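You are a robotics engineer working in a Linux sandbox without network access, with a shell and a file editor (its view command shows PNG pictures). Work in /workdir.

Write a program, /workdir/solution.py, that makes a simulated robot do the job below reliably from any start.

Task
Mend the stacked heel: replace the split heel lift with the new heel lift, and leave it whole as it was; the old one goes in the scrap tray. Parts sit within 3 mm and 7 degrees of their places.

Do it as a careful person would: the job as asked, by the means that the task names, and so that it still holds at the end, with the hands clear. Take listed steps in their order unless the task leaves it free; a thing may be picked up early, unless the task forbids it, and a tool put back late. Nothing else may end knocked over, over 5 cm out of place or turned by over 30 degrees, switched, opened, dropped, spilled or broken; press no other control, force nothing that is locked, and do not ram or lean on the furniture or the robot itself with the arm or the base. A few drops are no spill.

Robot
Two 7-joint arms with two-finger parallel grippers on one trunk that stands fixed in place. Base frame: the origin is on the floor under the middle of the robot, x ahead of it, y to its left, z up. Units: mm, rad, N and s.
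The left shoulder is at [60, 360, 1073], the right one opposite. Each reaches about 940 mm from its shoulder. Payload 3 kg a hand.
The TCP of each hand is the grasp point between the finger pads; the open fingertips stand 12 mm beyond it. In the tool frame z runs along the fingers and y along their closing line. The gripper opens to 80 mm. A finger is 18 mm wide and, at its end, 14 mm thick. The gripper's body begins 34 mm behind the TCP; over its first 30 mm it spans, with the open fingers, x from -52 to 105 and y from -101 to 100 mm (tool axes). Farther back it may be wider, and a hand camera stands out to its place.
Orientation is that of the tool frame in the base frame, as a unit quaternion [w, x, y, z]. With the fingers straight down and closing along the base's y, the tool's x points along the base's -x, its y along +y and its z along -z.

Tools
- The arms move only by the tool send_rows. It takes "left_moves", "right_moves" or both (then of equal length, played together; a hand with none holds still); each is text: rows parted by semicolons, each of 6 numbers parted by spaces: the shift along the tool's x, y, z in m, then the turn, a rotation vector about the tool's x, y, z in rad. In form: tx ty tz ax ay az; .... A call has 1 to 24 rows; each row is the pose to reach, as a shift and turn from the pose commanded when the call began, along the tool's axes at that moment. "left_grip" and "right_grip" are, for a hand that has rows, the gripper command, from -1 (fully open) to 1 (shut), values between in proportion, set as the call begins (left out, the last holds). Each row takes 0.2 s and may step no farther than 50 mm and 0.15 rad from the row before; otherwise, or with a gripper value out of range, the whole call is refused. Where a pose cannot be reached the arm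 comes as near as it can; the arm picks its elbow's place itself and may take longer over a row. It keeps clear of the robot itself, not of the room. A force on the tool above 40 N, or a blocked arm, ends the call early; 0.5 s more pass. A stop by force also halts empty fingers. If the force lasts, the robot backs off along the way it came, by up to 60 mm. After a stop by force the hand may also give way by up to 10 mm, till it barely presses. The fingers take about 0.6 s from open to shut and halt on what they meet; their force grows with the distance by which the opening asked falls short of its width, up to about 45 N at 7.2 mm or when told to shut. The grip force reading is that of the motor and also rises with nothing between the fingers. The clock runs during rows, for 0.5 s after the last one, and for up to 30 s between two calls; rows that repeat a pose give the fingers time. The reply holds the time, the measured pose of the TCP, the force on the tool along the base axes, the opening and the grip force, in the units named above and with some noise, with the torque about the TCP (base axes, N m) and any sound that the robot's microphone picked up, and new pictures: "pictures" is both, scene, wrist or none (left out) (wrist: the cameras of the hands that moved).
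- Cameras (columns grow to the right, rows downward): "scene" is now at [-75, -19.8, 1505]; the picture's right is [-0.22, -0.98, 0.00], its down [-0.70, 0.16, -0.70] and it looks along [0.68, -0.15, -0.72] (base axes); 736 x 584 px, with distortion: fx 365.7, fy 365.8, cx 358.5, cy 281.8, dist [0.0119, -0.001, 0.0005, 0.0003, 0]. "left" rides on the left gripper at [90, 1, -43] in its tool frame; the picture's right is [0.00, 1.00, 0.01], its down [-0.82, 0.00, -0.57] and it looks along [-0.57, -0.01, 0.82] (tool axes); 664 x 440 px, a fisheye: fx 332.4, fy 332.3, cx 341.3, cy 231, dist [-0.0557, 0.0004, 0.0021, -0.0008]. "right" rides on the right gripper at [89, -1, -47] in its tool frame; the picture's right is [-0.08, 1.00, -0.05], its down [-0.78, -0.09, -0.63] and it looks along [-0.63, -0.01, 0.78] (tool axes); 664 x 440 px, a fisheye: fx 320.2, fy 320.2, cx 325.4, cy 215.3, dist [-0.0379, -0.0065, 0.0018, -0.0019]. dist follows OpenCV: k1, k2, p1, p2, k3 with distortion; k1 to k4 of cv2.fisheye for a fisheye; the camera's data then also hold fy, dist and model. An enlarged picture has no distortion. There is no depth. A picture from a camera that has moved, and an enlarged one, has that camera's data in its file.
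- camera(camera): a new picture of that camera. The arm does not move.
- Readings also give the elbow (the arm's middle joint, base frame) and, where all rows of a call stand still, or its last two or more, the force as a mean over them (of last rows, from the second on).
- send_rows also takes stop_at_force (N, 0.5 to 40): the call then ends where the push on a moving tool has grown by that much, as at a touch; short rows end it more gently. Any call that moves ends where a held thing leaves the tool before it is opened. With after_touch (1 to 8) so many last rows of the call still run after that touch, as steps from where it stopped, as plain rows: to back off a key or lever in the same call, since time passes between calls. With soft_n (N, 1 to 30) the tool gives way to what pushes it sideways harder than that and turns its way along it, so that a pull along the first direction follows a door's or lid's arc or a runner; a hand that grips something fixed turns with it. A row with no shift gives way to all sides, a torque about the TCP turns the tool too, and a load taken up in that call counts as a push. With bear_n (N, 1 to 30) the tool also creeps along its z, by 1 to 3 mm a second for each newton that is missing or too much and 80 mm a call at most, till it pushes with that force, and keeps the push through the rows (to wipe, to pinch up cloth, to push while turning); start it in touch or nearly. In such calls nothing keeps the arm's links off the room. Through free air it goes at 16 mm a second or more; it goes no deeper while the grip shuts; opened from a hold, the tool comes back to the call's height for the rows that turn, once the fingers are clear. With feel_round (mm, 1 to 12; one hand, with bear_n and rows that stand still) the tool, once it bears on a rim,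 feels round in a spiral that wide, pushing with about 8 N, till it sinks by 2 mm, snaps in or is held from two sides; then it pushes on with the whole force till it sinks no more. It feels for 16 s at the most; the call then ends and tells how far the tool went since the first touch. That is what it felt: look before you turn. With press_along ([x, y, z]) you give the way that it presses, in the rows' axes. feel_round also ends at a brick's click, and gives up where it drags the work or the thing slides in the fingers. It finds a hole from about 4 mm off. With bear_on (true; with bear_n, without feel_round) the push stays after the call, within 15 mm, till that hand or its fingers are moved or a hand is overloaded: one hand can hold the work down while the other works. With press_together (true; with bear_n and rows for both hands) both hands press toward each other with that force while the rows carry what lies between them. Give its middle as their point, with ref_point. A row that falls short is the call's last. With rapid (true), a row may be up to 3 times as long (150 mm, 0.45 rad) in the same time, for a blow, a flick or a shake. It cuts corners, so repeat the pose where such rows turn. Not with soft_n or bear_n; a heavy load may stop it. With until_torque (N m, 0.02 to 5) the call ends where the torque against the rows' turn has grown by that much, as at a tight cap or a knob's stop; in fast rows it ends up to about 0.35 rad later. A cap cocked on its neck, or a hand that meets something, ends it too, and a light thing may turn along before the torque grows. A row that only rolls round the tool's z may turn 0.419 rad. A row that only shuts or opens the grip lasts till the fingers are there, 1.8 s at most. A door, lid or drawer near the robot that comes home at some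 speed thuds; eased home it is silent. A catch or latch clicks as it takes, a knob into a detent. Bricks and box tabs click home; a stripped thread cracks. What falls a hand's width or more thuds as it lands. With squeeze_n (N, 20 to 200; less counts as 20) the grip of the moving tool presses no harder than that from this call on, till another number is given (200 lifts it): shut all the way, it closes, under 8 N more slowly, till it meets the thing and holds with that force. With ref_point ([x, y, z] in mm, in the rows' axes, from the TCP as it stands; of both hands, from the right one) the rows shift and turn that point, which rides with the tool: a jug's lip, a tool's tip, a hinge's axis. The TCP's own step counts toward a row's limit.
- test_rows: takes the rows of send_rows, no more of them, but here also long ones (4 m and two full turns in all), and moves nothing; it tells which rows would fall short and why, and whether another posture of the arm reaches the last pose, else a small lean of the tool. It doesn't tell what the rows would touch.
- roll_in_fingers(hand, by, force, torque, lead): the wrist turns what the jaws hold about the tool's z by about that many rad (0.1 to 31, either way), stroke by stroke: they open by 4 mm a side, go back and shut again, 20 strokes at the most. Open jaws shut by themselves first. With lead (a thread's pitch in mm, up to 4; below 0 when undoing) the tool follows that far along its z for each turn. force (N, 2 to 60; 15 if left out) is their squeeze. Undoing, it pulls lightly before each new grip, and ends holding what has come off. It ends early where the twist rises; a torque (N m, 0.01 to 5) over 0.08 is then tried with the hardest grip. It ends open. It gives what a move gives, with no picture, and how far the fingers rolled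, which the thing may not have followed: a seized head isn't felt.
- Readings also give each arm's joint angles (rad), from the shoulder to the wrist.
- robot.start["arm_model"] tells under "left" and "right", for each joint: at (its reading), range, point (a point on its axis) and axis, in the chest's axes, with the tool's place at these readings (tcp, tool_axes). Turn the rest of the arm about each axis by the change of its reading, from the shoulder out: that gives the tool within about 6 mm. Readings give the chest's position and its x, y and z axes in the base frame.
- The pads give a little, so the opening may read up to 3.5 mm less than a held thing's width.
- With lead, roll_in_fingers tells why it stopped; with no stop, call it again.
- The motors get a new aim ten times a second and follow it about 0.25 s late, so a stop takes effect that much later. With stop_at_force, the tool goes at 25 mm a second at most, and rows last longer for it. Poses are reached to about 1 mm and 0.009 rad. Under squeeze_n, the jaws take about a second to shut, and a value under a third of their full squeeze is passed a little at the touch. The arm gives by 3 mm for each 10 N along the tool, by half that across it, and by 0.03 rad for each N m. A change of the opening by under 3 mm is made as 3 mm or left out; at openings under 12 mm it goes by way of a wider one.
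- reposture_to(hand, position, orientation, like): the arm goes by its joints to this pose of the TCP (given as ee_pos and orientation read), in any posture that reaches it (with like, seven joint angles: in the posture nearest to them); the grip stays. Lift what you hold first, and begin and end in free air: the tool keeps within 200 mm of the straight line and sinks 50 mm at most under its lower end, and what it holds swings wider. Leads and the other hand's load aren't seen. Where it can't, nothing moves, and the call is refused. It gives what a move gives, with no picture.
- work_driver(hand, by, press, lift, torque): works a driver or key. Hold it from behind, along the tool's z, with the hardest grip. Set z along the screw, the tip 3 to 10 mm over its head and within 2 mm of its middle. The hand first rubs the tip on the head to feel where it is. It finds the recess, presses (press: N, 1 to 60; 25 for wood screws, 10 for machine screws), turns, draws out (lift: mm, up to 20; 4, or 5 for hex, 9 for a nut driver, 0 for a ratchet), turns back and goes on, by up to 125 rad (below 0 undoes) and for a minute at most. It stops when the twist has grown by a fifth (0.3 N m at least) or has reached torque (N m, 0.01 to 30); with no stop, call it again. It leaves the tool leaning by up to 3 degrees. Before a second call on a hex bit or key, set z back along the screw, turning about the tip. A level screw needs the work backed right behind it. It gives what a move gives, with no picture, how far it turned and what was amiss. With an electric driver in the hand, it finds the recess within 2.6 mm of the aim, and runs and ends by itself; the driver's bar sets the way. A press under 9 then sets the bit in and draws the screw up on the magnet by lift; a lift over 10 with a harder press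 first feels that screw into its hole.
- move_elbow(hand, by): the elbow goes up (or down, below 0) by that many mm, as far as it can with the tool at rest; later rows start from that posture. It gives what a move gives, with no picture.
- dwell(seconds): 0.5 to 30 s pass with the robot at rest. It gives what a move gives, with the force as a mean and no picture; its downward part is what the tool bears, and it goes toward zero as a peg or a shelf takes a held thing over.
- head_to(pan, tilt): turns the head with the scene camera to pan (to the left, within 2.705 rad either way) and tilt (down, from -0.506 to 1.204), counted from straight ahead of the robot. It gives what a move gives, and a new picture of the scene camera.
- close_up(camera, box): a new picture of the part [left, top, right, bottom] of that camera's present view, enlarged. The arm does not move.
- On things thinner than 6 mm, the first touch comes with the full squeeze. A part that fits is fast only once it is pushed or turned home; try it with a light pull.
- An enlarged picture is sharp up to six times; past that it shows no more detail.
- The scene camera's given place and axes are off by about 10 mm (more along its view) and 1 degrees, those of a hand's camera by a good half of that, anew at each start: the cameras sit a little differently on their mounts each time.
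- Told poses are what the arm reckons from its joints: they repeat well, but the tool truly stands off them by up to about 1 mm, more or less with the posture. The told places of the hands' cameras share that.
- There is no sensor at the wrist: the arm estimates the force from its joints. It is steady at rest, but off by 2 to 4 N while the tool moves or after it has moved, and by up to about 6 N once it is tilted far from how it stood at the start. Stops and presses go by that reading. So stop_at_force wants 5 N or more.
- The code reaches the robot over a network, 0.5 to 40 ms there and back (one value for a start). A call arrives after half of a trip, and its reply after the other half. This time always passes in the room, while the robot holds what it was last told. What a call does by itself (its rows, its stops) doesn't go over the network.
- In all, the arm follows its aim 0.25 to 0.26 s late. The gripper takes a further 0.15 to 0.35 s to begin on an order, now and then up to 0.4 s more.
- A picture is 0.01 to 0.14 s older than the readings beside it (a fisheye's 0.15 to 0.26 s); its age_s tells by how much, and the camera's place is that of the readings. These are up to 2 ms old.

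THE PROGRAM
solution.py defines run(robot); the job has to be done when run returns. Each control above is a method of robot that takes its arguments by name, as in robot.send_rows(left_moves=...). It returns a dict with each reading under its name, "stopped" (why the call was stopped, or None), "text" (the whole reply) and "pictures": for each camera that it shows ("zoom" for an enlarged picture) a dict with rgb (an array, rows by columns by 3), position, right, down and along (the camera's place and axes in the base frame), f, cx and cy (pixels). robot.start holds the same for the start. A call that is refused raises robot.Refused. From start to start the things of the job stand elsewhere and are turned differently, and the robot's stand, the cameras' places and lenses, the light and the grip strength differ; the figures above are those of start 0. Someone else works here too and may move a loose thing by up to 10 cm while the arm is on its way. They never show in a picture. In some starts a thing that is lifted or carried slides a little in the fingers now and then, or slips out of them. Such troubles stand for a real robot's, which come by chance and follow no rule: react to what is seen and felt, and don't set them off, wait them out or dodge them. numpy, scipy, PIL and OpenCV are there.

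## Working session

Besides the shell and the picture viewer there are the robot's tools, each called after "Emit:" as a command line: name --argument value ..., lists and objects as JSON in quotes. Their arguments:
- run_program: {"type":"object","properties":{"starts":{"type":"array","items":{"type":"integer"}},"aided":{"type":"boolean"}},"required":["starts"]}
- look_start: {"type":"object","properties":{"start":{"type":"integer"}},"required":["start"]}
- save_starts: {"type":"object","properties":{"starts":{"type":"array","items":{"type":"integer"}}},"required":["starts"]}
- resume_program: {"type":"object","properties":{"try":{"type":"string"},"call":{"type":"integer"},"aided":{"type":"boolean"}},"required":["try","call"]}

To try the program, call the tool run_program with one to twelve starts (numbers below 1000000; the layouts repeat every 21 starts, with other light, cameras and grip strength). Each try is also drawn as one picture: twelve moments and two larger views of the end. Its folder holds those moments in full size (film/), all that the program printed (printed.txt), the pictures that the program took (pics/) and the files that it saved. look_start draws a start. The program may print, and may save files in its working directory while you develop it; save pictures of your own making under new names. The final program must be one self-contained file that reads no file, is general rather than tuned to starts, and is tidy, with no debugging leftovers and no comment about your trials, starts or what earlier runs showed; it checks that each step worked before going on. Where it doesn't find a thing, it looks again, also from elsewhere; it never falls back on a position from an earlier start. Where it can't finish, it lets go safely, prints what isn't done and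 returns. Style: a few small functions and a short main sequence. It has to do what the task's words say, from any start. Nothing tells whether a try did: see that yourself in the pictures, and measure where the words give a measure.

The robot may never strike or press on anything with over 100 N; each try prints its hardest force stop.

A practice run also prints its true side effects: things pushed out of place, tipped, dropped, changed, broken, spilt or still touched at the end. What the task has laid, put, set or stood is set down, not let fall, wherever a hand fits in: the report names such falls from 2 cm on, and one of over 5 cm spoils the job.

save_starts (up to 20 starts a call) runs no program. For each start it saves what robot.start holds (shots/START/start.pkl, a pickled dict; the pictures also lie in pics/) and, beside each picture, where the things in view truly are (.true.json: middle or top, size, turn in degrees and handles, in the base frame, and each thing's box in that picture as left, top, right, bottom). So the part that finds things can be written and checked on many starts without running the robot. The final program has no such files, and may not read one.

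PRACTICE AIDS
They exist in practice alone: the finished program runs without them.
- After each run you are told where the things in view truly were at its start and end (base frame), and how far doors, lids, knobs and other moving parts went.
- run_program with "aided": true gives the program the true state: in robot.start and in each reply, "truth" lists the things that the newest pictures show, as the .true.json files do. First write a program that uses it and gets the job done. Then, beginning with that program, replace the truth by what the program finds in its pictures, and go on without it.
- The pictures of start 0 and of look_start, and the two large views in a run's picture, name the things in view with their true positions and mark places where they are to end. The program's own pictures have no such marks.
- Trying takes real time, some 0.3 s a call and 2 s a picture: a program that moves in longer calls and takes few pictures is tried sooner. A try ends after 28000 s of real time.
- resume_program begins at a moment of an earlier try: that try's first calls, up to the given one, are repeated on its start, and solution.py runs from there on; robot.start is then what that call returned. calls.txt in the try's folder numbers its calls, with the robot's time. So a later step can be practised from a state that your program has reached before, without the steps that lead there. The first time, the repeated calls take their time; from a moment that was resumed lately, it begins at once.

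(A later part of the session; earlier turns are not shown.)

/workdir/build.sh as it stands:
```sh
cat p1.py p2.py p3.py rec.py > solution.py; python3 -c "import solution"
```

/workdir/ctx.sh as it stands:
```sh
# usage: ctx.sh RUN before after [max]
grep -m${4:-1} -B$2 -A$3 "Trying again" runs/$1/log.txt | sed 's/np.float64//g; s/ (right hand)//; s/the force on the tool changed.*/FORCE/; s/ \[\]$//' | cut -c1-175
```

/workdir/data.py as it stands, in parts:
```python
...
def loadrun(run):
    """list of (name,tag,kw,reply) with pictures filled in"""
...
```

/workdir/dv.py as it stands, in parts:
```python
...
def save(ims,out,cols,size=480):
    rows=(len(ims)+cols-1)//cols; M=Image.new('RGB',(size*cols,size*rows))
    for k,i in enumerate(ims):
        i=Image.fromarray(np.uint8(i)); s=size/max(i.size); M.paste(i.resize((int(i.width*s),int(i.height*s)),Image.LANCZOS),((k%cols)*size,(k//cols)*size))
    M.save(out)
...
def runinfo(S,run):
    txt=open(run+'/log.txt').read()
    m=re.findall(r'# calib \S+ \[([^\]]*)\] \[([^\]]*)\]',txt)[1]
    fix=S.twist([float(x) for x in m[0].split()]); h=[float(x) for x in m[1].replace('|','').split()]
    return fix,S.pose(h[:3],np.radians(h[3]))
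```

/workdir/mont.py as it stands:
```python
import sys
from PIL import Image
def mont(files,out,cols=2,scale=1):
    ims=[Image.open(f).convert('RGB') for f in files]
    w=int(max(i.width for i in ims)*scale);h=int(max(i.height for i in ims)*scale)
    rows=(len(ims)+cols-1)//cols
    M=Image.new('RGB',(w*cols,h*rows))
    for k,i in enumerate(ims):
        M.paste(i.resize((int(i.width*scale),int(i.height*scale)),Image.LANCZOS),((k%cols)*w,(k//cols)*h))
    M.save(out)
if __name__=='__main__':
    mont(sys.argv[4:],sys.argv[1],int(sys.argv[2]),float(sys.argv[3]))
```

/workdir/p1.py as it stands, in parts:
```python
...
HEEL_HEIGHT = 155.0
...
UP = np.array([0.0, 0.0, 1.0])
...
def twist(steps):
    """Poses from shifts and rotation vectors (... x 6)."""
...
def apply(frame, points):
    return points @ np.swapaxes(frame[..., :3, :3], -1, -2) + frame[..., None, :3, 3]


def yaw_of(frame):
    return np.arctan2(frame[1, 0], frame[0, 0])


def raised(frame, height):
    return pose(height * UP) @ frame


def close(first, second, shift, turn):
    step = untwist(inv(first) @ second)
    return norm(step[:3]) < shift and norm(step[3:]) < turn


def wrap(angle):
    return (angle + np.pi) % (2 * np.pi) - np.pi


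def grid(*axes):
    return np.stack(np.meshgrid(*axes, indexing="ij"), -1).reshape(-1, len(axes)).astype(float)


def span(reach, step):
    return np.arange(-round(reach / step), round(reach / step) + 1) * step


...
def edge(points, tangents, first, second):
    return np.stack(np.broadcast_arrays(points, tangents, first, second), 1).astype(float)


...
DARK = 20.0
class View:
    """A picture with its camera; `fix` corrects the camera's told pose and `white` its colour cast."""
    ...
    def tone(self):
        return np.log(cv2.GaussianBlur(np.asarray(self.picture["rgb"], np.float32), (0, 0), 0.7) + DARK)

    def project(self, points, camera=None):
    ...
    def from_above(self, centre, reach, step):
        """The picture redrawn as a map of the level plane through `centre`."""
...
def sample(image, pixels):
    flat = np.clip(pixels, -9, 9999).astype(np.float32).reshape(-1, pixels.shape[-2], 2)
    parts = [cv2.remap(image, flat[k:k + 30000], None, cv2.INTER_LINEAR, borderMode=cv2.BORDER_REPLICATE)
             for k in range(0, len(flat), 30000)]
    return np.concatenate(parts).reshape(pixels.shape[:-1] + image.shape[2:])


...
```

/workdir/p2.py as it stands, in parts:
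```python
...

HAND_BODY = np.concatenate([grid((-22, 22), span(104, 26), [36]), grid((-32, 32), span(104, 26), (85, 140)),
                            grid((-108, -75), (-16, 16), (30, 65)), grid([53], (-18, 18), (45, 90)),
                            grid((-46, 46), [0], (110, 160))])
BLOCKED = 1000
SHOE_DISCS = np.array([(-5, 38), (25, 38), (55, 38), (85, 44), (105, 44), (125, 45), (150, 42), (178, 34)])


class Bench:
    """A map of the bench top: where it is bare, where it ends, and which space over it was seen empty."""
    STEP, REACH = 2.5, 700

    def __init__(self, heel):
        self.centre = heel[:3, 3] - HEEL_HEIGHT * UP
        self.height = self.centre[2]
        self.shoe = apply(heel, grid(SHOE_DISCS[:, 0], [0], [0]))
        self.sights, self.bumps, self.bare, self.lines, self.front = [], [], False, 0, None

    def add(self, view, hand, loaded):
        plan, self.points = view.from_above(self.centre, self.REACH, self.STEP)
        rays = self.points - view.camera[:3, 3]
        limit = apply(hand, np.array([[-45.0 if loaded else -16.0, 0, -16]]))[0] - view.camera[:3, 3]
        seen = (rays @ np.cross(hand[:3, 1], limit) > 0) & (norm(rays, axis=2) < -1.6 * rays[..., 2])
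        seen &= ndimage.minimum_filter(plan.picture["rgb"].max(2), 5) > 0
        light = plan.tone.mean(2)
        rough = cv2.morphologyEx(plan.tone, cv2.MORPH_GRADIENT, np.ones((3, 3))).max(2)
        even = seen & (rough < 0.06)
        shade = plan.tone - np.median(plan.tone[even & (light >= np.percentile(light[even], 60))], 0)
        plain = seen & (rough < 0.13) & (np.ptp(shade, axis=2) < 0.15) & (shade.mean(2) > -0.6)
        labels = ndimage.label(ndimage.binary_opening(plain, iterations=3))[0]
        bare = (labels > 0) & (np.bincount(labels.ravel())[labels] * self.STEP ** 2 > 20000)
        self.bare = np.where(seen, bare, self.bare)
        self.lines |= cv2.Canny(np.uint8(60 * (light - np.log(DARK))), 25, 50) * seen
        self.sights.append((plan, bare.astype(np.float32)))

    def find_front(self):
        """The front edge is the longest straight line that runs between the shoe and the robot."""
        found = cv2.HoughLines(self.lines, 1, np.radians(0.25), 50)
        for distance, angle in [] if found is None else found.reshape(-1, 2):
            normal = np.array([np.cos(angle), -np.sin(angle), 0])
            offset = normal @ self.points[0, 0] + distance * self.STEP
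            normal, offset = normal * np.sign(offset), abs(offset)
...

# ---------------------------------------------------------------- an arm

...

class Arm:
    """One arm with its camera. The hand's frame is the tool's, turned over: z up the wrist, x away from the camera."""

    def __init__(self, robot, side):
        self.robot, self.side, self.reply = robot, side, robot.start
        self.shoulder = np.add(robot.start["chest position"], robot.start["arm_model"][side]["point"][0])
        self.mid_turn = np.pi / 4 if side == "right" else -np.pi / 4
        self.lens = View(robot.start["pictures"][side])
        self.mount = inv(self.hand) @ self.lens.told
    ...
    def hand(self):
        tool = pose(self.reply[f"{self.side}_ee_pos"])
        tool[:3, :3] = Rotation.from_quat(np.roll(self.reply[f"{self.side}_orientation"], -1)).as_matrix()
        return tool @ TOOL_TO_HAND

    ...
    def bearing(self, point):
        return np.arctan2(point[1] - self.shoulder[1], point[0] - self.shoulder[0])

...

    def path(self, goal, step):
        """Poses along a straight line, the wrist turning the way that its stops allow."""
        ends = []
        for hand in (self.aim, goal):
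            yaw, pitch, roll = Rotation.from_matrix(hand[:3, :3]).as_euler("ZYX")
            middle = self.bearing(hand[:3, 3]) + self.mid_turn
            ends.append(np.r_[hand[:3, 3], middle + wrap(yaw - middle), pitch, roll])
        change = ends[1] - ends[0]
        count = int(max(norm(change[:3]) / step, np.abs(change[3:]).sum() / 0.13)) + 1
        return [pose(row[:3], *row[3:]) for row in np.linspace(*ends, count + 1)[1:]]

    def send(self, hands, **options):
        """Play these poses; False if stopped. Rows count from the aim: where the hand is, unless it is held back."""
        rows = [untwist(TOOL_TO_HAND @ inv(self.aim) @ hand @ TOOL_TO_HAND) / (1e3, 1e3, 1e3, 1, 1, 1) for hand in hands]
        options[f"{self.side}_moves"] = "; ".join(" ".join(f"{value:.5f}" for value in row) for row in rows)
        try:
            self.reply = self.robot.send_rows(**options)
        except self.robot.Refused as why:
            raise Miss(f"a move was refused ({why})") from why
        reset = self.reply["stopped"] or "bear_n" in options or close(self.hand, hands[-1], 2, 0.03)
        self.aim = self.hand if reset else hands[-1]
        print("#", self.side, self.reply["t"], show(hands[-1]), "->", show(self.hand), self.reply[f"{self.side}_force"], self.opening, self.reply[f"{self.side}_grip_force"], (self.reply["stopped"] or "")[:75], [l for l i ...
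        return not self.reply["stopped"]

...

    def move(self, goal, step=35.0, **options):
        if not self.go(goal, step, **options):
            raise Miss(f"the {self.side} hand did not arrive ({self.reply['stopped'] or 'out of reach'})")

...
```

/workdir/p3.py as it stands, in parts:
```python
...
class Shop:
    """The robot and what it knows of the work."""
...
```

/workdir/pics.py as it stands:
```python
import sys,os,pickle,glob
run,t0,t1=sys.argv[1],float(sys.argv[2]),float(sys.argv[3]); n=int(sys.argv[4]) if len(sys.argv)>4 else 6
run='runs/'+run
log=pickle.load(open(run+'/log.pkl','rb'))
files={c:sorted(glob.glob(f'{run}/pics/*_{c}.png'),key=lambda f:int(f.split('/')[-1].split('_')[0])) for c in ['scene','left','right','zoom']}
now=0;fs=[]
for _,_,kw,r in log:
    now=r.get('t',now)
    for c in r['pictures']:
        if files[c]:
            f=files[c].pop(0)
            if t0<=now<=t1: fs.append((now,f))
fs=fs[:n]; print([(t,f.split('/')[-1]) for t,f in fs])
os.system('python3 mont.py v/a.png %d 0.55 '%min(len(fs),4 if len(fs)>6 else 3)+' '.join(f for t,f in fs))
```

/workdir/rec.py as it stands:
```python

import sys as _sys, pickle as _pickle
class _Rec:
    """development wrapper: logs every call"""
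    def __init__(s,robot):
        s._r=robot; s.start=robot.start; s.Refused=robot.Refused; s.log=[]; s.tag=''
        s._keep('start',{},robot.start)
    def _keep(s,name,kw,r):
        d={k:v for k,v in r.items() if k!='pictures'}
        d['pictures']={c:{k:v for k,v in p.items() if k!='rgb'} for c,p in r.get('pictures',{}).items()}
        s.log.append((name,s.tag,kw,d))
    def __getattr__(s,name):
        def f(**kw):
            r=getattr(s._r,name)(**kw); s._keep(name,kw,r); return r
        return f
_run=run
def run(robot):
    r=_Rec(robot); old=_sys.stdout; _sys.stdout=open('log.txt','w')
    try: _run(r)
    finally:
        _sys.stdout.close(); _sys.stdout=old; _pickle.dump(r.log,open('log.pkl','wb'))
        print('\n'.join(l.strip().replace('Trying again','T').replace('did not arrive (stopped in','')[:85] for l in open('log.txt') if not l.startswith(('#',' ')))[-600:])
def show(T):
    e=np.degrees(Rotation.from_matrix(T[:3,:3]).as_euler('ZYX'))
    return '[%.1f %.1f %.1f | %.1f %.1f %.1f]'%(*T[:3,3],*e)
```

```bash
cd /workdir && sh ctx.sh 016_start19 9 1 2; echo; sh ctx.sh 016_start4 11 1 2
```

```text
# grip right [3.0 0.0 3.0 | 0.0 0.0 0.0]
# right 290.4 [751.0 -232.2 926.2 | -88.3 -1.1 0.8] -> [750.9 -232.2 925.8 | -88.3 -1.1 0.8] [0.1, 0.7, -0.7] 70.2 0.1 
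# right 293.7 [624.2 -324.4 926.2 | 4.0 0.0 0.0] -> [624.3 -324.6 926.7 | 4.0 0.2 0.2] [-1.2, 1.3, 1.1] 70.2 0.0 
# right 300.2 [624.2 -324.4 784.3 | 4.0 0.0 0.0] -> [624.8 -324.9 784.3 | 3.9 -0.2 -0.0] [-1.2, 0.2, 1.6] 70.2 0.0 
#   fits [(0.9)]
# again lift 3 0.9 [621.0 -324.6 721.0 | 3.9 0.0 0.0] 0.47 0.59
# right 303.0 [624.0 -324.4 739.0 | 3.9 0.0 0.0] -> [623.9 -324.1 738.8 | 3.9 -0.2 -0.0] [-0.8, 1.2, 1.9] 70.2 0.0 
#   fits [(0.93)]
# again lift 3 0.93 [621.2 -324.6 720.9 | 4.0 0.0 0.0] 0.38 0.59
Trying again: the lift 3 does not lie as expected
# right 306.6 [623.9 -324.1 926.2 | 3.9 -0.2 -0.0] -> [624.6 -323.8 926.3 | 3.9 -0.2 -0.0] [0.3, 1.3, -0.8] 70.2 0.1 
--
# cost 0.0 of 28 no hand can get at the lift 3
# grip right [3.0 0.0 3.0 | -0.0 0.0 0.0]
# right 312.5 [623.1 -322.8 926.2 | 3.9 0.0 0.0] -> [622.7 -323.8 924.9 | 3.9 0.5 0.1] [-2.3, 0.2, 1.4] 70.2 0.1 
# right 318.8 [623.1 -322.8 784.7 | 3.9 0.0 0.0] -> [623.7 -322.5 785.0 | 3.9 -0.1 -0.0] [-0.8, -0.8, 2.0] 70.2 0.0 
#   fits [(0.92)]
# again lift 3 0.92 [621.1 -324.7 721.4 | 3.9 0.0 0.0] 0.48 0.59
# right 321.7 [624.1 -324.5 739.4 | 3.9 0.0 0.0] -> [624.1 -325.0 739.3 | 3.9 -0.1 -0.0] [-0.9, 1.1, 1.5] 70.2 0.0 
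#   fits [(0.94)]
# again lift 3 0.94 [621.1 -324.7 721.2 | 4.0 0.0 0.0] 0.39 0.59
Trying again: the lift 3 does not lie as expected
# right 325.3 [624.1 -325.0 926.2 | 3.9 -0.1 -0.0] -> [624.4 -324.6 926.0 | 3.9 -0.1 -0.0] [0.5, 1.1, -0.7] 70.2 0.1 

# right 262.6 [600.7 -637.3 995.1 | -27.2 20.0 -0.3] -> [600.6 -637.5 994.8 | -27.2 20.0 -0.3] [1.2, 1.0, 0.5] 71.3 0.1 
# right 267.1 [701.4 -4.5 937.0 | 55.4 0.0 0.0] -> [702.8 -4.1 940.5 | 55.2 -0.2 0.4] [-0.6, 0.5, 1.0] 71.3 0.0 
# right 272.7 [701.4 -4.5 812.2 | 55.4 0.0 0.0] -> [702.9 -3.9 815.8 | 55.2 -0.2 0.4] [-2.1, 1.1, 2.9] 71.3 0.0 
#   fits [(0.91)]
# again new lift 0.91 [703.4 -4.7 748.1 | -124.6 0.0 0.0] 0.17 0.18
# right 275.5 [701.7 -7.1 766.1 | 55.4 0.0 0.0] -> [702.6 -5.8 769.6 | 55.2 -0.2 0.4] [0.0, 0.5, 2.1] 71.3 0.1 
#   fits [(0.95)]
# again new lift 0.95 [703.6 -5.2 748.1 | -124.7 0.0 0.0] 0.18 0.18
# right 278.6 [701.9 -7.7 751.1 | 55.3 0.0 0.0] -> [703.6 -6.6 754.8 | 55.2 -0.2 0.4] [-2.0, 2.6, 0.9] 71.3 0.1 
# right 280.4 [703.6 -6.6 754.8 | 55.2 -0.2 0.4] -> [705.0 -5.5 758.9 | 55.2 -0.2 0.4] [-0.4, 2.6, 1.7] 0.0 27.5 
# right 281.8 [705.0 -5.5 758.9 | 55.2 -0.2 0.4] -> [706.6 -4.3 762.9 | 55.2 -0.5 0.9] [-1.0, 0.6, 1.2] 79.8 0.1 
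Trying again: the fingers missed the new lift
# right 284.9 [706.6 -4.3 937.0 | 55.2 -0.5 0.9] -> [708.4 -4.5 940.7 | 55.2 -0.9 1.0] [-0.2, 1.3, 1.4] 79.8 0.1 
--
# right 291.0 [615.8 -0.8 1001.6 | 32.9 20.0 0.2] -> [618.0 -0.8 1005.2 | 32.9 20.0 0.2] [0.2, 0.5, 1.6] 71.8 0.1 
# right 293.7 [701.6 -4.5 937.0 | 55.4 0.0 0.0] -> [703.2 -4.7 940.4 | 55.0 -0.1 -0.1] [-1.2, 0.4, 2.0] 71.8 0.1 
# right 300.2 [701.6 -4.5 811.7 | 55.4 0.0 0.0] -> [703.0 -3.8 815.9 | 54.9 -0.3 -0.0] [-1.0, -0.4, 2.7] 71.8 0.1 
#   fits [(0.91)]
# again new lift 0.91 [703.4 -4.6 748.9 | -124.6 0.0 0.0] 0.17 0.18
# right 302.9 [701.7 -7.1 766.9 | 55.4 0.0 0.0] -> [703.2 -6.6 770.8 | 54.9 -0.1 -0.1] [-0.9, 2.6, 2.5] 71.8 0.0 
#   fits [(0.94)]
# again new lift 0.94 [703.5 -4.9 748.0 | -124.7 0.0 0.0] 0.18 0.18
# right 306.1 [701.8 -7.4 751.0 | 55.3 0.0 0.0] -> [702.6 -6.4 754.6 | 54.9 -0.1 -0.1] [-1.6, -0.3, 2.8] 71.8 0.1 
# right 307.9 [702.6 -6.4 754.6 | 54.9 -0.1 -0.1] -> [703.9 -5.8 758.0 | 54.9 -0.1 -0.1] [-1.6, 0.5, 2.5] 0.0 29.1 
# right 309.3 [703.9 -5.8 758.0 | 54.9 -0.1 -0.1] -> [705.0 -5.0 761.2 | 54.9 -0.3 0.1] [-1.9, 1.0, 2.0] 80.0 0.0 
Trying again: the fingers missed the new lift
# right 312.4 [705.0 -5.0 937.0 | 54.9 -0.3 0.1] -> [707.0 -5.9 940.6 | 54.8 -0.3 0.5] [0.1, 0.4, 0.8] 80.0 0.1 
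```

```bash
cd /workdir && sh ctx.sh 016_start4 24 0 1 | head -14; python3 pics.py 016_start17 188 215 8
```

```text
# tray 0.96 [658.0 -611.7 748.0 | 95.0 0.0 0.0]
# in hand split lift 0.88 [2.5 1.3 4.2 | -0.2 0.0 -0.7] was [2.5 1.3 4.2 | -0.2 0.2 -0.8]
# right 250.1 [659.6 -611.1 752.6 | 18.1 0.0 0.0] -> [660.2 -611.4 752.9 | 18.4 0.1 0.1] [-1.7, 1.2, 2.0] 53.4 37.9 
# right 252.6 [659.6 -611.1 739.6 | 18.1 0.0 0.0] -> [659.8 -611.5 741.4 | 17.8 -0.3 -0.4] [-1.7, 0.9, 5.0] 53.4 37.4 
# right 253.9 [659.8 -611.5 742.9 | 17.8 -0.3 -0.4] -> [659.5 -611.3 740.9 | 17.8 -0.3 -0.4] [-1.9, 1.4, 1.7] 61.3 0.0 
# right 255.7 [659.5 -611.3 805.9 | 17.8 -0.3 -0.4] -> [659.0 -610.6 803.6 | 17.8 -0.3 -0.4] [-1.2, 0.9, 1.1] 61.3 0.0 
#   fits [(0.84)]
# again split lift 0.84 [657.2 -612.6 738.1 | 18.0 0.0 0.0] 0.01 0.02
# right 257.8 [659.0 -610.6 937.0 | 17.8 -0.3 -0.4] -> [658.6 -610.7 934.7 | 17.8 -0.4 -0.4] [-1.3, 0.1, 1.4] 61.3 0.1 
# right 260.3 [600.6 -637.8 997.0 | -27.2 20.1 0.0] -> [600.7 -637.3 995.1 | -27.2 20.0 -0.3] [1.8, 0.7, 1.1] 61.3 0.0 
# tray 0.96 [660.4 -610.4 748.0 | 95.0 0.0 0.0]
# cost 18.0 of 35 no hand can get at the new lift
# grip right [3.0 0.0 3.0 | 180.0 0.0 0.0]
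# right 262.6 [600.7 -637.3 995.1 | -27.2 20.0 -0.3] -> [600.6 -637.5 994.8 | -27.2 20.0 -0.3] [1.2, 1.0, 0.5] 71.3 0.1 
[(190.9, '123_right.png'), (190.9, '124_zoom.png'), (200.2, '129_zoom.png'), (204.3, '131_zoom.png'), (214.5, '137_zoom.png')]
```

View /workdir/v/a.png

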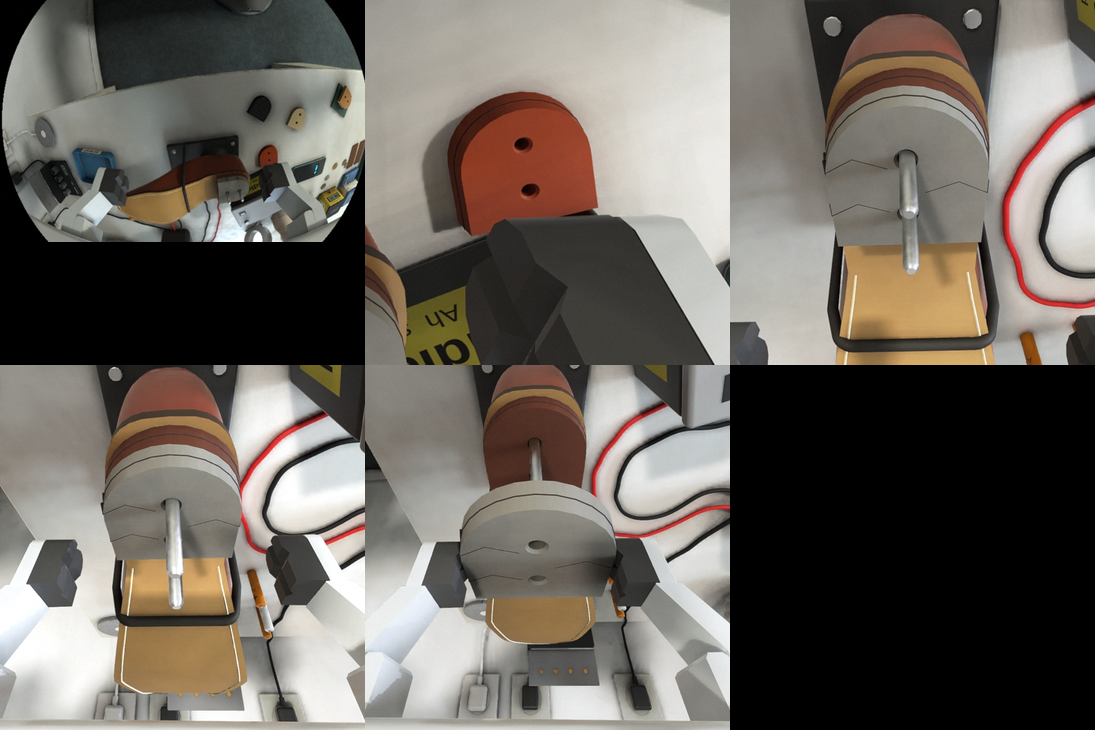

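```bash
cd /workdir
python3 - <<'E'
import glob,re
for run in ['012_start3','013_start5','015_start3','016_start7','016_start14','016_start15','016_start17','016_start18','016_start8','016_start11','016_start16','016_start19','016_start4']:
    out=[];cur=None
    for l in open(f'runs/{run}/log.txt'):
        m=re.match(r'# right (\S+) \[.*?\] -> \[(.*?)\] \[.*?\] (\S+) (\S+) ?(.*)',l)
        if m:
            w,f=float(m[3]),float(m[4])
            if f>15 and w>30:
                if cur is None: cur=[w]; out.append(cur)
                elif abs(w-[c for c in cur if isinstance(c,float)][-1])>0.45: cur.append(w)
            elif cur is not None:
                if 'left the tool' in l or w<42: cur.append('DROP')
                cur=None
        m=re.match(r'# in hand .*? (\d\.\d+) \[(.*?)\]',l)
        if m and cur is not None:
            v=m[2].replace('|','').split(); cur.append(f'z{v[2]}/r{float(v[5]):.0f}')
    print(run,' ; '.join(' '.join(map(str,c)) for c in out))
E
```

```text
012_start3 46.0 z4.4/r-0 z4.4/r0 ; 48.8 z3.6/r-0 z3.6/r-0 ; 51.5 z3.1/r0 z3.0/r0 ; 53.8 z3.5/r-0 z3.4/r-0 ; 53.8 DROP
013_start5 46.2 z4.0/r-1 z4.0/r-0 DROP ; 48.6 z4.4/r-0 47.9 z7.4/r-1 ; 51.3 z4.5/r-0 z4.5/r-0 50.7 49.6 ; 53.7 DROP ; 54.1 z3.4/r-0 z3.4/r-0 ; 54.1 z3.5/r-0 53.0 z6.6/r-1 ; 51.7 z3.5/r0 50.7 z6.5/r0 ; 48.6 z4.7/r-0 DROP ; 49.0 DROP ; 49.0 z3.9/r-0 47.9 z7.3/r-1 ; 44.5 z4.0/r0 z3.2/r0 46.6
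015_start3 46.0 z3.1/r-1 z3.1/r-0 ; 48.5 z3.6/r0 z3.6/r0 ; 51.0 z3.6/r-0 z3.6/r-0 ; 53.5 z3.7/r0 z3.6/r0 ; 53.5 z2.9/r-0 z2.9/r-0 ; 51.5 z2.7/r0 DROP ; 53.5 z3.0/r0 52.5 z5.0/r0 z5.9/r-6 ; 51.2 z3.1/r0 z3.1/r-0 ; 48.5 z3.5/r-0 z3.5/r-0 ; 44.0 z4.9/r0 z5.0/r1 46.0
016_start7 46.3 z3.6/r-0 z3.5/r0 ; 48.8 z3.5/r0 z3.5/r0 ; 51.5 z3.6/r-0 DROP
016_start14 46.2 DROP
016_start15 46.2 z3.8/r0 z3.7/r0 ; 48.8 z4.1/r0 z4.0/r0 ; 51.5 z3.1/r-0 z3.1/r-0 ; 53.8 z3.9/r0 z3.9/r0 ; 54.0 z3.1/r-0 52.8 z7.9/r0 ; 51.5 z3.7/r-0 z3.7/r0 ; 49.0 z3.3/r-0 z3.3/r-0 ; 44.5 z4.7/r-0 DROP ; 44.5 z4.1/r-0 z4.4/r0 46.5
016_start17 46.2 z2.8/r0 45.4 z6.0/r0 ; 48.6 z3.4/r-0 z3.4/r-0 ; 51.3 z3.4/r0 DROP ; 53.7 z2.5/r0 52.9 z6.2/r-0 ; 53.7 z3.0/r0 DROP ; 53.7 z2.6/r-0 52.9 z6.7/r-0
016_start18 46.2 z3.6/r-0 z3.5/r-0 ; 48.8 z3.4/r-0 47.7 DROP ; 51.8 z2.3/r-1 z2.4/r-0 DROP ; 53.7 z3.4/r-1 z3.4/r-0 ; 54.1 z5.1/r10 z0.9/r3 ; 53.9 z2.9/r-0 z2.9/r-0 ; 51.8 z1.8/r-0 z1.7/r-0 ; 49.5 z-13.4/r-180
016_start8 46.7 z2.6/r0 z2.5/r-0 ; 49.3 z2.8/r-0 z2.7/r-0 ; 51.8 z2.6/r-0 z2.7/r-0 ; 54.1 z2.7/r-0 z2.7/r-0 ; 54.4 z1.8/r0 z1.8/r0 ; 51.8 z2.2/r-0 z2.2/r-0 ; 49.3 z2.3/r-0 z2.3/r-0 ; 44.8 z4.4/r0 z3.8/r0 46.4
016_start11 46.6 z3.7/r-0 z3.6/r-0 ; 49.3 z3.0/r0 z3.0/r0 ; 51.7 z3.6/r-0 z3.6/r-0 ; 54.1 z3.4/r-0 z3.4/r-0 ; 55.8 z6.2/r-1 z6.3/r-1 ; 54.1 z3.2/r-0 z3.2/r-0 ; 52.0 z2.8/r-0 z2.8/r-0 ; 49.0 z3.6/r-0 z3.6/r-0 ; 44.9 z3.2/r-1 z3.5/r-1 46.6
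016_start16 46.5 44.9 z8.8/r-1 z8.7/r-0 ; 48.9 z3.4/r-0 z3.4/r0 ; 51.6 z3.2/r0 z3.3/r-0 ; 54.1 z2.3/r-0 z2.4/r-0 ; 55.2 z7.5/r1 z7.5/r1 ; 55.5 z7.0/r1 z6.9/r1 ; 54.0 z2.9/r0 z2.8/r1 ; 51.7 z2.5/r0 z2.4/r0 ; 48.8 z4.0/r1 z4.0/r1 ; 44.5 z3.8/r0 z3.1/r1 46.3
016_start19 46.4 z3.7/r0 z3.6/r0 ; 49.3 z2.6/r-0 z2.5/r-0 ; 51.7 z3.1/r0 z3.0/r0 ; 53.9 z3.6/r-0 z3.6/r0 ; 54.1 z3.0/r0 z3.0/r0
016_start4 46.1 z3.1/r-1 z3.0/r-0 ; 48.4 z4.0/r-0 z4.1/r-0 ; 51.0 z4.1/r-0 z4.0/r-0 ; 53.4 z4.2/r-1 z4.2/r-1 ; 51.9 z10.5/r0 z10.5/r0 ; 53.5 z3.4/r-0 z3.4/r-0 ; 53.6 z3.1/r-0 z3.1/r0
```

```bash
cd /workdir
cp p1.py keep_016_p1.py; cp p2.py keep_016_p2.py; cp p3.py keep_016_p3.py
python3 - <<'E'
s=open('p2.py').read()
a=s.index("HAND_BODY ="); b=s.index("# ---------------------------------------------------------------- an arm")
s=s[:a]+'''HAND_BODY = np.concatenate([grid((-22, 22), span(104, 26), [36]), grid((-32, 32), span(104, 26), (85, 140)),
                            grid((-108, -75), (-16, 16), (30, 65)), grid([53], (-18, 18), (45, 90)),
                            grid((-46, 46), [0], (110, 160))])
LOADED_HAND = np.concatenate([HAND_BODY, grid(span(32, 16), span(28, 14), [-15]), grid([0], (-42, 42), [-12])])
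SHOE_DISCS = np.array([(-5, 38), (25, 38), (55, 38), (85, 44), (105, 44), (125, 45), (150, 42), (178, 34)])
TALLEST = 200.0
BLOCKED = 1000


class Bench:
    """A map of the bench top: where it is bare, where it ends, and how tall the things on it may be."""
    STEP, REACH = 2.5, 700

    def __init__(self, heel):
        self.centre = heel[:3, 3] - HEEL_HEIGHT * UP
        self.height = self.centre[2]
        self.shoe = apply(heel, grid(SHOE_DISCS[:, 0], [0], [0]))
        self.bare, self.tops, self.lines, self.bumps = False, TALLEST, 0, []
        self.points = self.front = None

    def add(self, view, hand, loaded):
        plan, self.points = view.from_above(self.centre, self.REACH, self.STEP)
        rays = self.points - view.camera[:3, 3]
        limit = apply(hand, np.array([[-45.0 if loaded else -16.0, 0, -16]]))[0] - view.camera[:3, 3]
        seen = (rays @ np.cross(hand[:3, 1], limit) > 0) & (norm(rays, axis=2) < -1.6 * rays[..., 2])
        seen &= ndimage.minimum_filter(plan.picture["rgb"].max(2), 5) > 0
        light = plan.tone.mean(2)
        rough = cv2.morphologyEx(plan.tone, cv2.MORPH_GRADIENT, np.ones((3, 3))).max(2)
        even = seen & (rough < 0.06)
        shade = plan.tone - np.median(plan.tone[even & (light >= np.percentile(light[even], 60))], 0)
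        plain = seen & (rough < 0.13) & (np.ptp(shade, axis=2) < 0.15) & (shade.mean(2) > -0.6)
        labels = ndimage.label(ndimage.binary_opening(plain, iterations=3))[0]
        bare = (labels > 0) & (np.bincount(labels.ravel())[labels] * self.STEP ** 2 > 20000)
        self.bare = np.where(seen, bare, self.bare)
        self.lines |= cv2.Canny(np.uint8(60 * (light - np.log(DARK))), 25, 50) * seen
        for z in np.arange(0, TALLEST, 12):
            looked_through = sample(np.float32(bare), plan.project(self.points + z * UP)) > 0.5
            self.tops = np.minimum(self.tops, np.where(looked_through, z, TALLEST))

    def find_front(self):
        """The front edge is the longest straight line that runs between the shoe and the robot."""
        found = cv2.HoughLines(self.lines, 1, np.radians(0.25), 50)
        for distance, angle in [] if found is None else found.reshape(-1, 2):
            normal = np.array([np.cos(angle), -np.sin(angle), 0])
            offset = normal @ self.points[0, 0] + distance * self.STEP
            normal, offset = normal * np.sign(offset), abs(offset)
            if normal @ self.centre - offset > 90 and normal @ self.centre > 0.7 * norm(self.centre[:2]):
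                self.front = normal, offset
                self.tops[self.depth(self.points) < 25] = 0
                return True
        return False

    def depth(self, points):
        """How far behind the front edge."""
        return points @ self.front[0] - self.front[1]

    def read(self, chart, points):
        return sample(np.float32(chart), (points - self.points[0, 0])[..., :2] / (self.STEP, -self.STEP))

    def room(self):
        """For each map point, the distance to the nearest thing or edge."""
        return ndimage.distance_transform_edt(self.bare & (self.depth(self.points) > 0)) * self.STEP

    def beside_shoe(self, points):
        return (norm(points[..., None, :2] - self.shoe[:, :2], axis=-1) - SHOE_DISCS[:, 1]).min(-1)

    def crowding(self, hands):
        """A cost for each hand pose: a little for space not seen empty, a lot for the shoe, the bench or a past bump."""
        points = apply(np.array(hands), HAND_BODY)
        heights = points[..., 2] - self.height
        gap = np.minimum(np.maximum(self.beside_shoe(points), heights - HEEL_HEIGHT), 2 * (heights - 3)).min(-1)
        bumps = sum(norm((points - apply(bump, HAND_BODY))[..., :2], axis=2).max(1) < 30 for bump in self.bumps)
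        unseen = (self.read(self.tops, points) > heights).sum(-1)
        return 3 * unseen + np.maximum(25 - gap, 0) + 100 * bumps + BLOCKED * (gap < 3)

    def carry_heights(self, hands):
        """How low a loaded hand may pass through each of these poses."""
        tops = ndimage.maximum_filter(np.where(self.beside_shoe(self.points) < 0, HEEL_HEIGHT, self.tops), 13)
        points = apply(hands, LOADED_HAND)
        needed = (self.read(tops, points) - points[..., 2]).max(1) + hands[:, 2, 3]
        return self.height + np.clip(needed + 15, 55, HEEL_HEIGHT + 32)


'''+s[b:]
a=s.index("    def path("); b=s.index("    def send(")
s=s[:a]+'''    def coordinates(self, hand):
        """A pose as its place, its lean and its turn, the last within the range that the wrist's stops allow."""
        lean = Rotation.align_vectors(hand[:3, 2], UP)[0]
        middle = self.bearing(hand[:3, 3]) + self.mid_turn
        return np.r_[hand[:3, 3], lean.as_rotvec(), middle + wrap(yaw_of(lean.inv().as_matrix() @ hand[:3, :3]) - middle)]

    def line(self, goal):
        return np.array([self.coordinates(self.aim), self.coordinates(goal)])

'''+s[b:]
s=s.replace('''        reset = self.reply["stopped"] or "bear_n" in options or close(self.hand, hands[-1], 2, 0.03)
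        self.aim = self.hand if reset else hands[-1]
''','''        pressing = self.reply[f"{self.side}_force"][2] > 4 and not self.reply["stopped"]
        self.aim = raised(self.hand, min(hands[-1][2, 3] - self.hand[2, 3], 0) if pressing else 0)
''').replace("where the hand is, unless it is held back.","where the hand is, or lower if it presses.")
a=s.index("    def go("); b=s.index("    def move(")
s=s[:a]+'''    def follow(self, track, step, **options):
        """Move along a track of coordinates; False if the hand did not get to its end."""
        hands = poses(np.r_[spaced(track, step)[1:], track[-1:]])
        parts = np.array_split(hands, len(hands) // 23 + 1)
        return all(self.send(part, **options) for part in parts) and close(self.hand, hands[-1], 8, 0.06)

    def go(self, goal, step=35.0, **options):
        return self.follow(self.line(goal), step, **options)

'''+s[b:]
s=s.replace('''class Arm:''','''def spaced(track, step):
    """A track of hand coordinates, cut into steps that fit into one row each."""
    change = np.diff(track, axis=0)
    turn = norm(change[:, 3:6], axis=1) + np.abs(change[:, 6])
    rows = np.r_[0, np.cumsum(np.maximum(norm(change[:, :3], axis=1) / step, turn / 0.13) + 1e-6)]
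    ticks = np.linspace(0, rows[-1], int(rows[-1]) + 2)
    return np.column_stack([np.interp(ticks, rows, column) for column in track.T])


def poses(track):
    return twist(track[:, :6]) @ twist(np.outer(track[:, 6], np.eye(6)[5]))


class Arm:''')
open('p2.py','w').write(s)
E
sh build.sh
cat > t11.py <<'E'
import sys; import solution as S; from solution import *; from dv import *
def setup(run,tmax=1e9,n=99):
    L=loadrun(run); fix,heel=runinfo(S,run)
    class R: start=L[0][3]
    shop=Shop(R); arm=shop.right; arm.fix=fix; shop.heel=heel; shop.bench=Bench(heel); last=None; k=0
    for nm,t,kw,r in L:
        if nm=='send_rows' and 'right_moves' in kw: arm.reply=r; arm.aim=arm.hand
        if nm=='camera' and r['t']<tmax and arm.hand[2,2]<0.97 and k<n and 'right' in r['pictures']:
            shop.bench.add(View(r['pictures']['right'],fix),arm.hand,False); k+=1
    shop.bench.find_front(); return shop,L
if __name__=='__main__':
    ims=[]
    for run in sys.argv[1:]:
        t0=time.time(); shop,L=setup('runs/'+run,n=6); b=shop.bench; print(run,time.time()-t0,b.depth(shop.heel[:3,3]))
        im=cv2.applyColorMap(np.uint8(b.tops*255/200),cv2.COLORMAP_JET)[...,::-1].copy()
        im[np.abs(b.beside_shoe(b.points))<1.5]=255; im[np.abs(b.depth(b.points))<1.5]=255
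        im[b.room()>48]=(120,120,120)
        ims.append(np.rot90(im[80:-80,80:-80]))
    save(ims,'v/a.png',3)
E
python3 t11.py 016_start7 016_start17 016_start18 016_start14 016_start8 016_start19
```

```text
016_start7 4.384918928146362 184.74256306886673
016_start17 2.428169012069702 187.1301791071893
016_start18 2.6969046592712402 186.36936381459236
016_start14 4.559751272201538 186.68918140232563
016_start8 2.5838565826416016 186.68627500534046
016_start19 3.11002779006958 185.7965712249279
```

View /workdir/v/a.png

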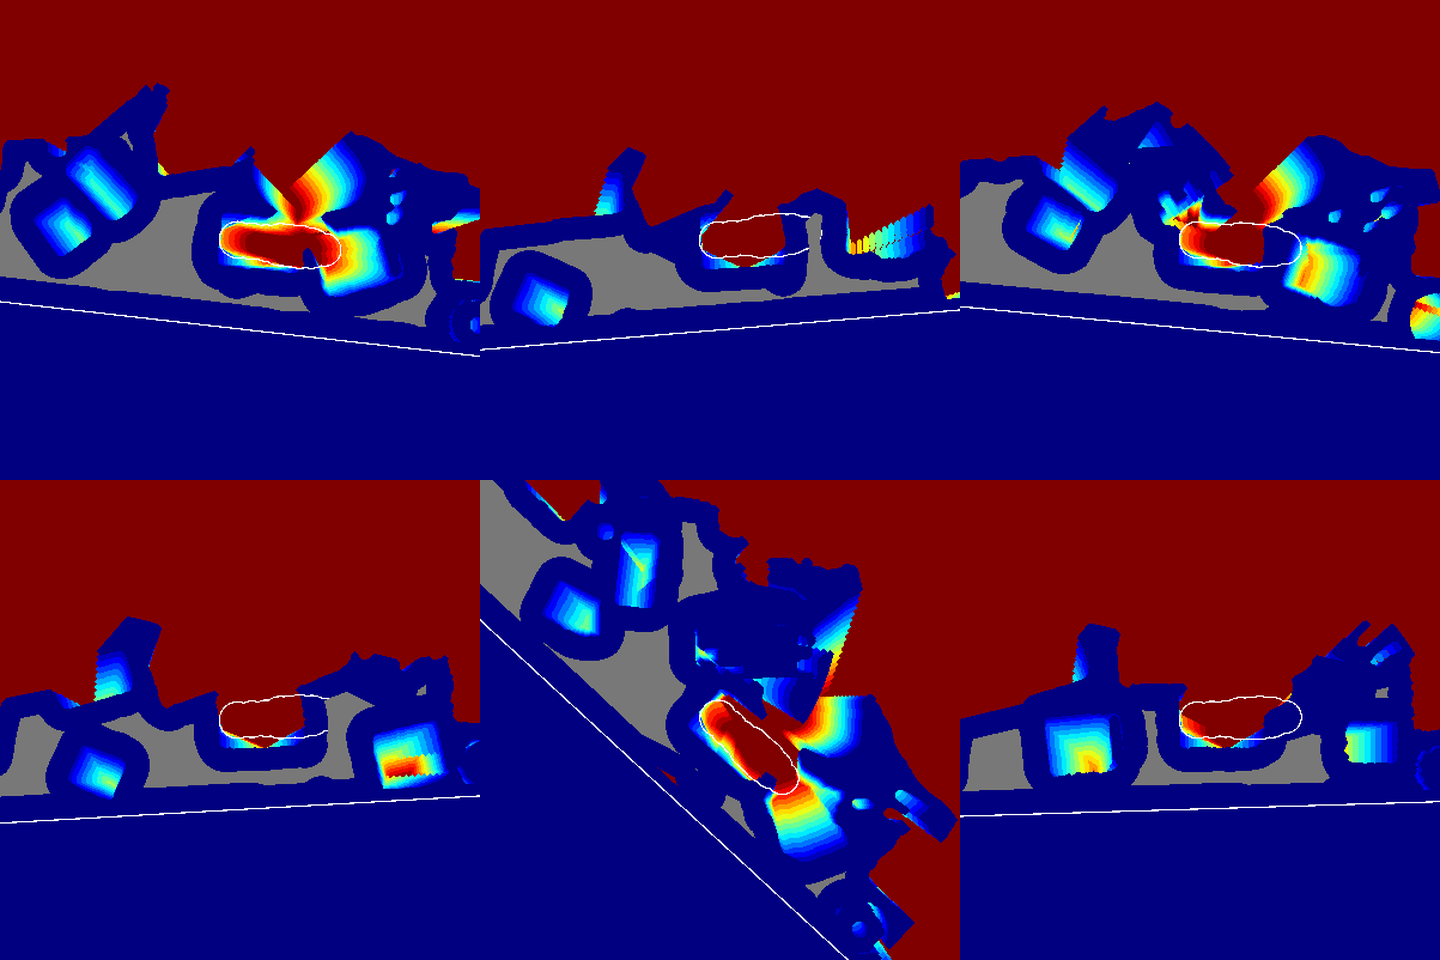

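```bash
cd /workdir && cat > t12.py <<'E'
from t11 import *
ims=[]
for run in sys.argv[1:]:
    L=loadrun('runs/'+run); fix,heel=runinfo(S,'runs/'+run)
    class R: start=L[0][3]
    arm=Arm(R,'right'); k=0
    for nm,t,kw,r in L:
        if nm=='send_rows' and 'right_moves' in kw: arm.reply=r
        if nm=='camera' and arm.hand[2,2]<0.97:
            k+=1
            if k not in (2,3,4): continue
            b=Bench(heel); v=View(r['pictures']['right'],fix); b.add(v,arm.hand,False)
            im=np.uint8(v.from_above(b.centre,700,2.5)[0].picture['rgb']); e=b.bare^ndimage.binary_erosion(b.bare); im[e]=(255,0,0)
            ims.append(np.rot90(im[120:-120,120:-120]))
save(ims,'v/a.png',3)
E
python3 t12.py 016_start8 016_start18
```

```text
(no output)
```

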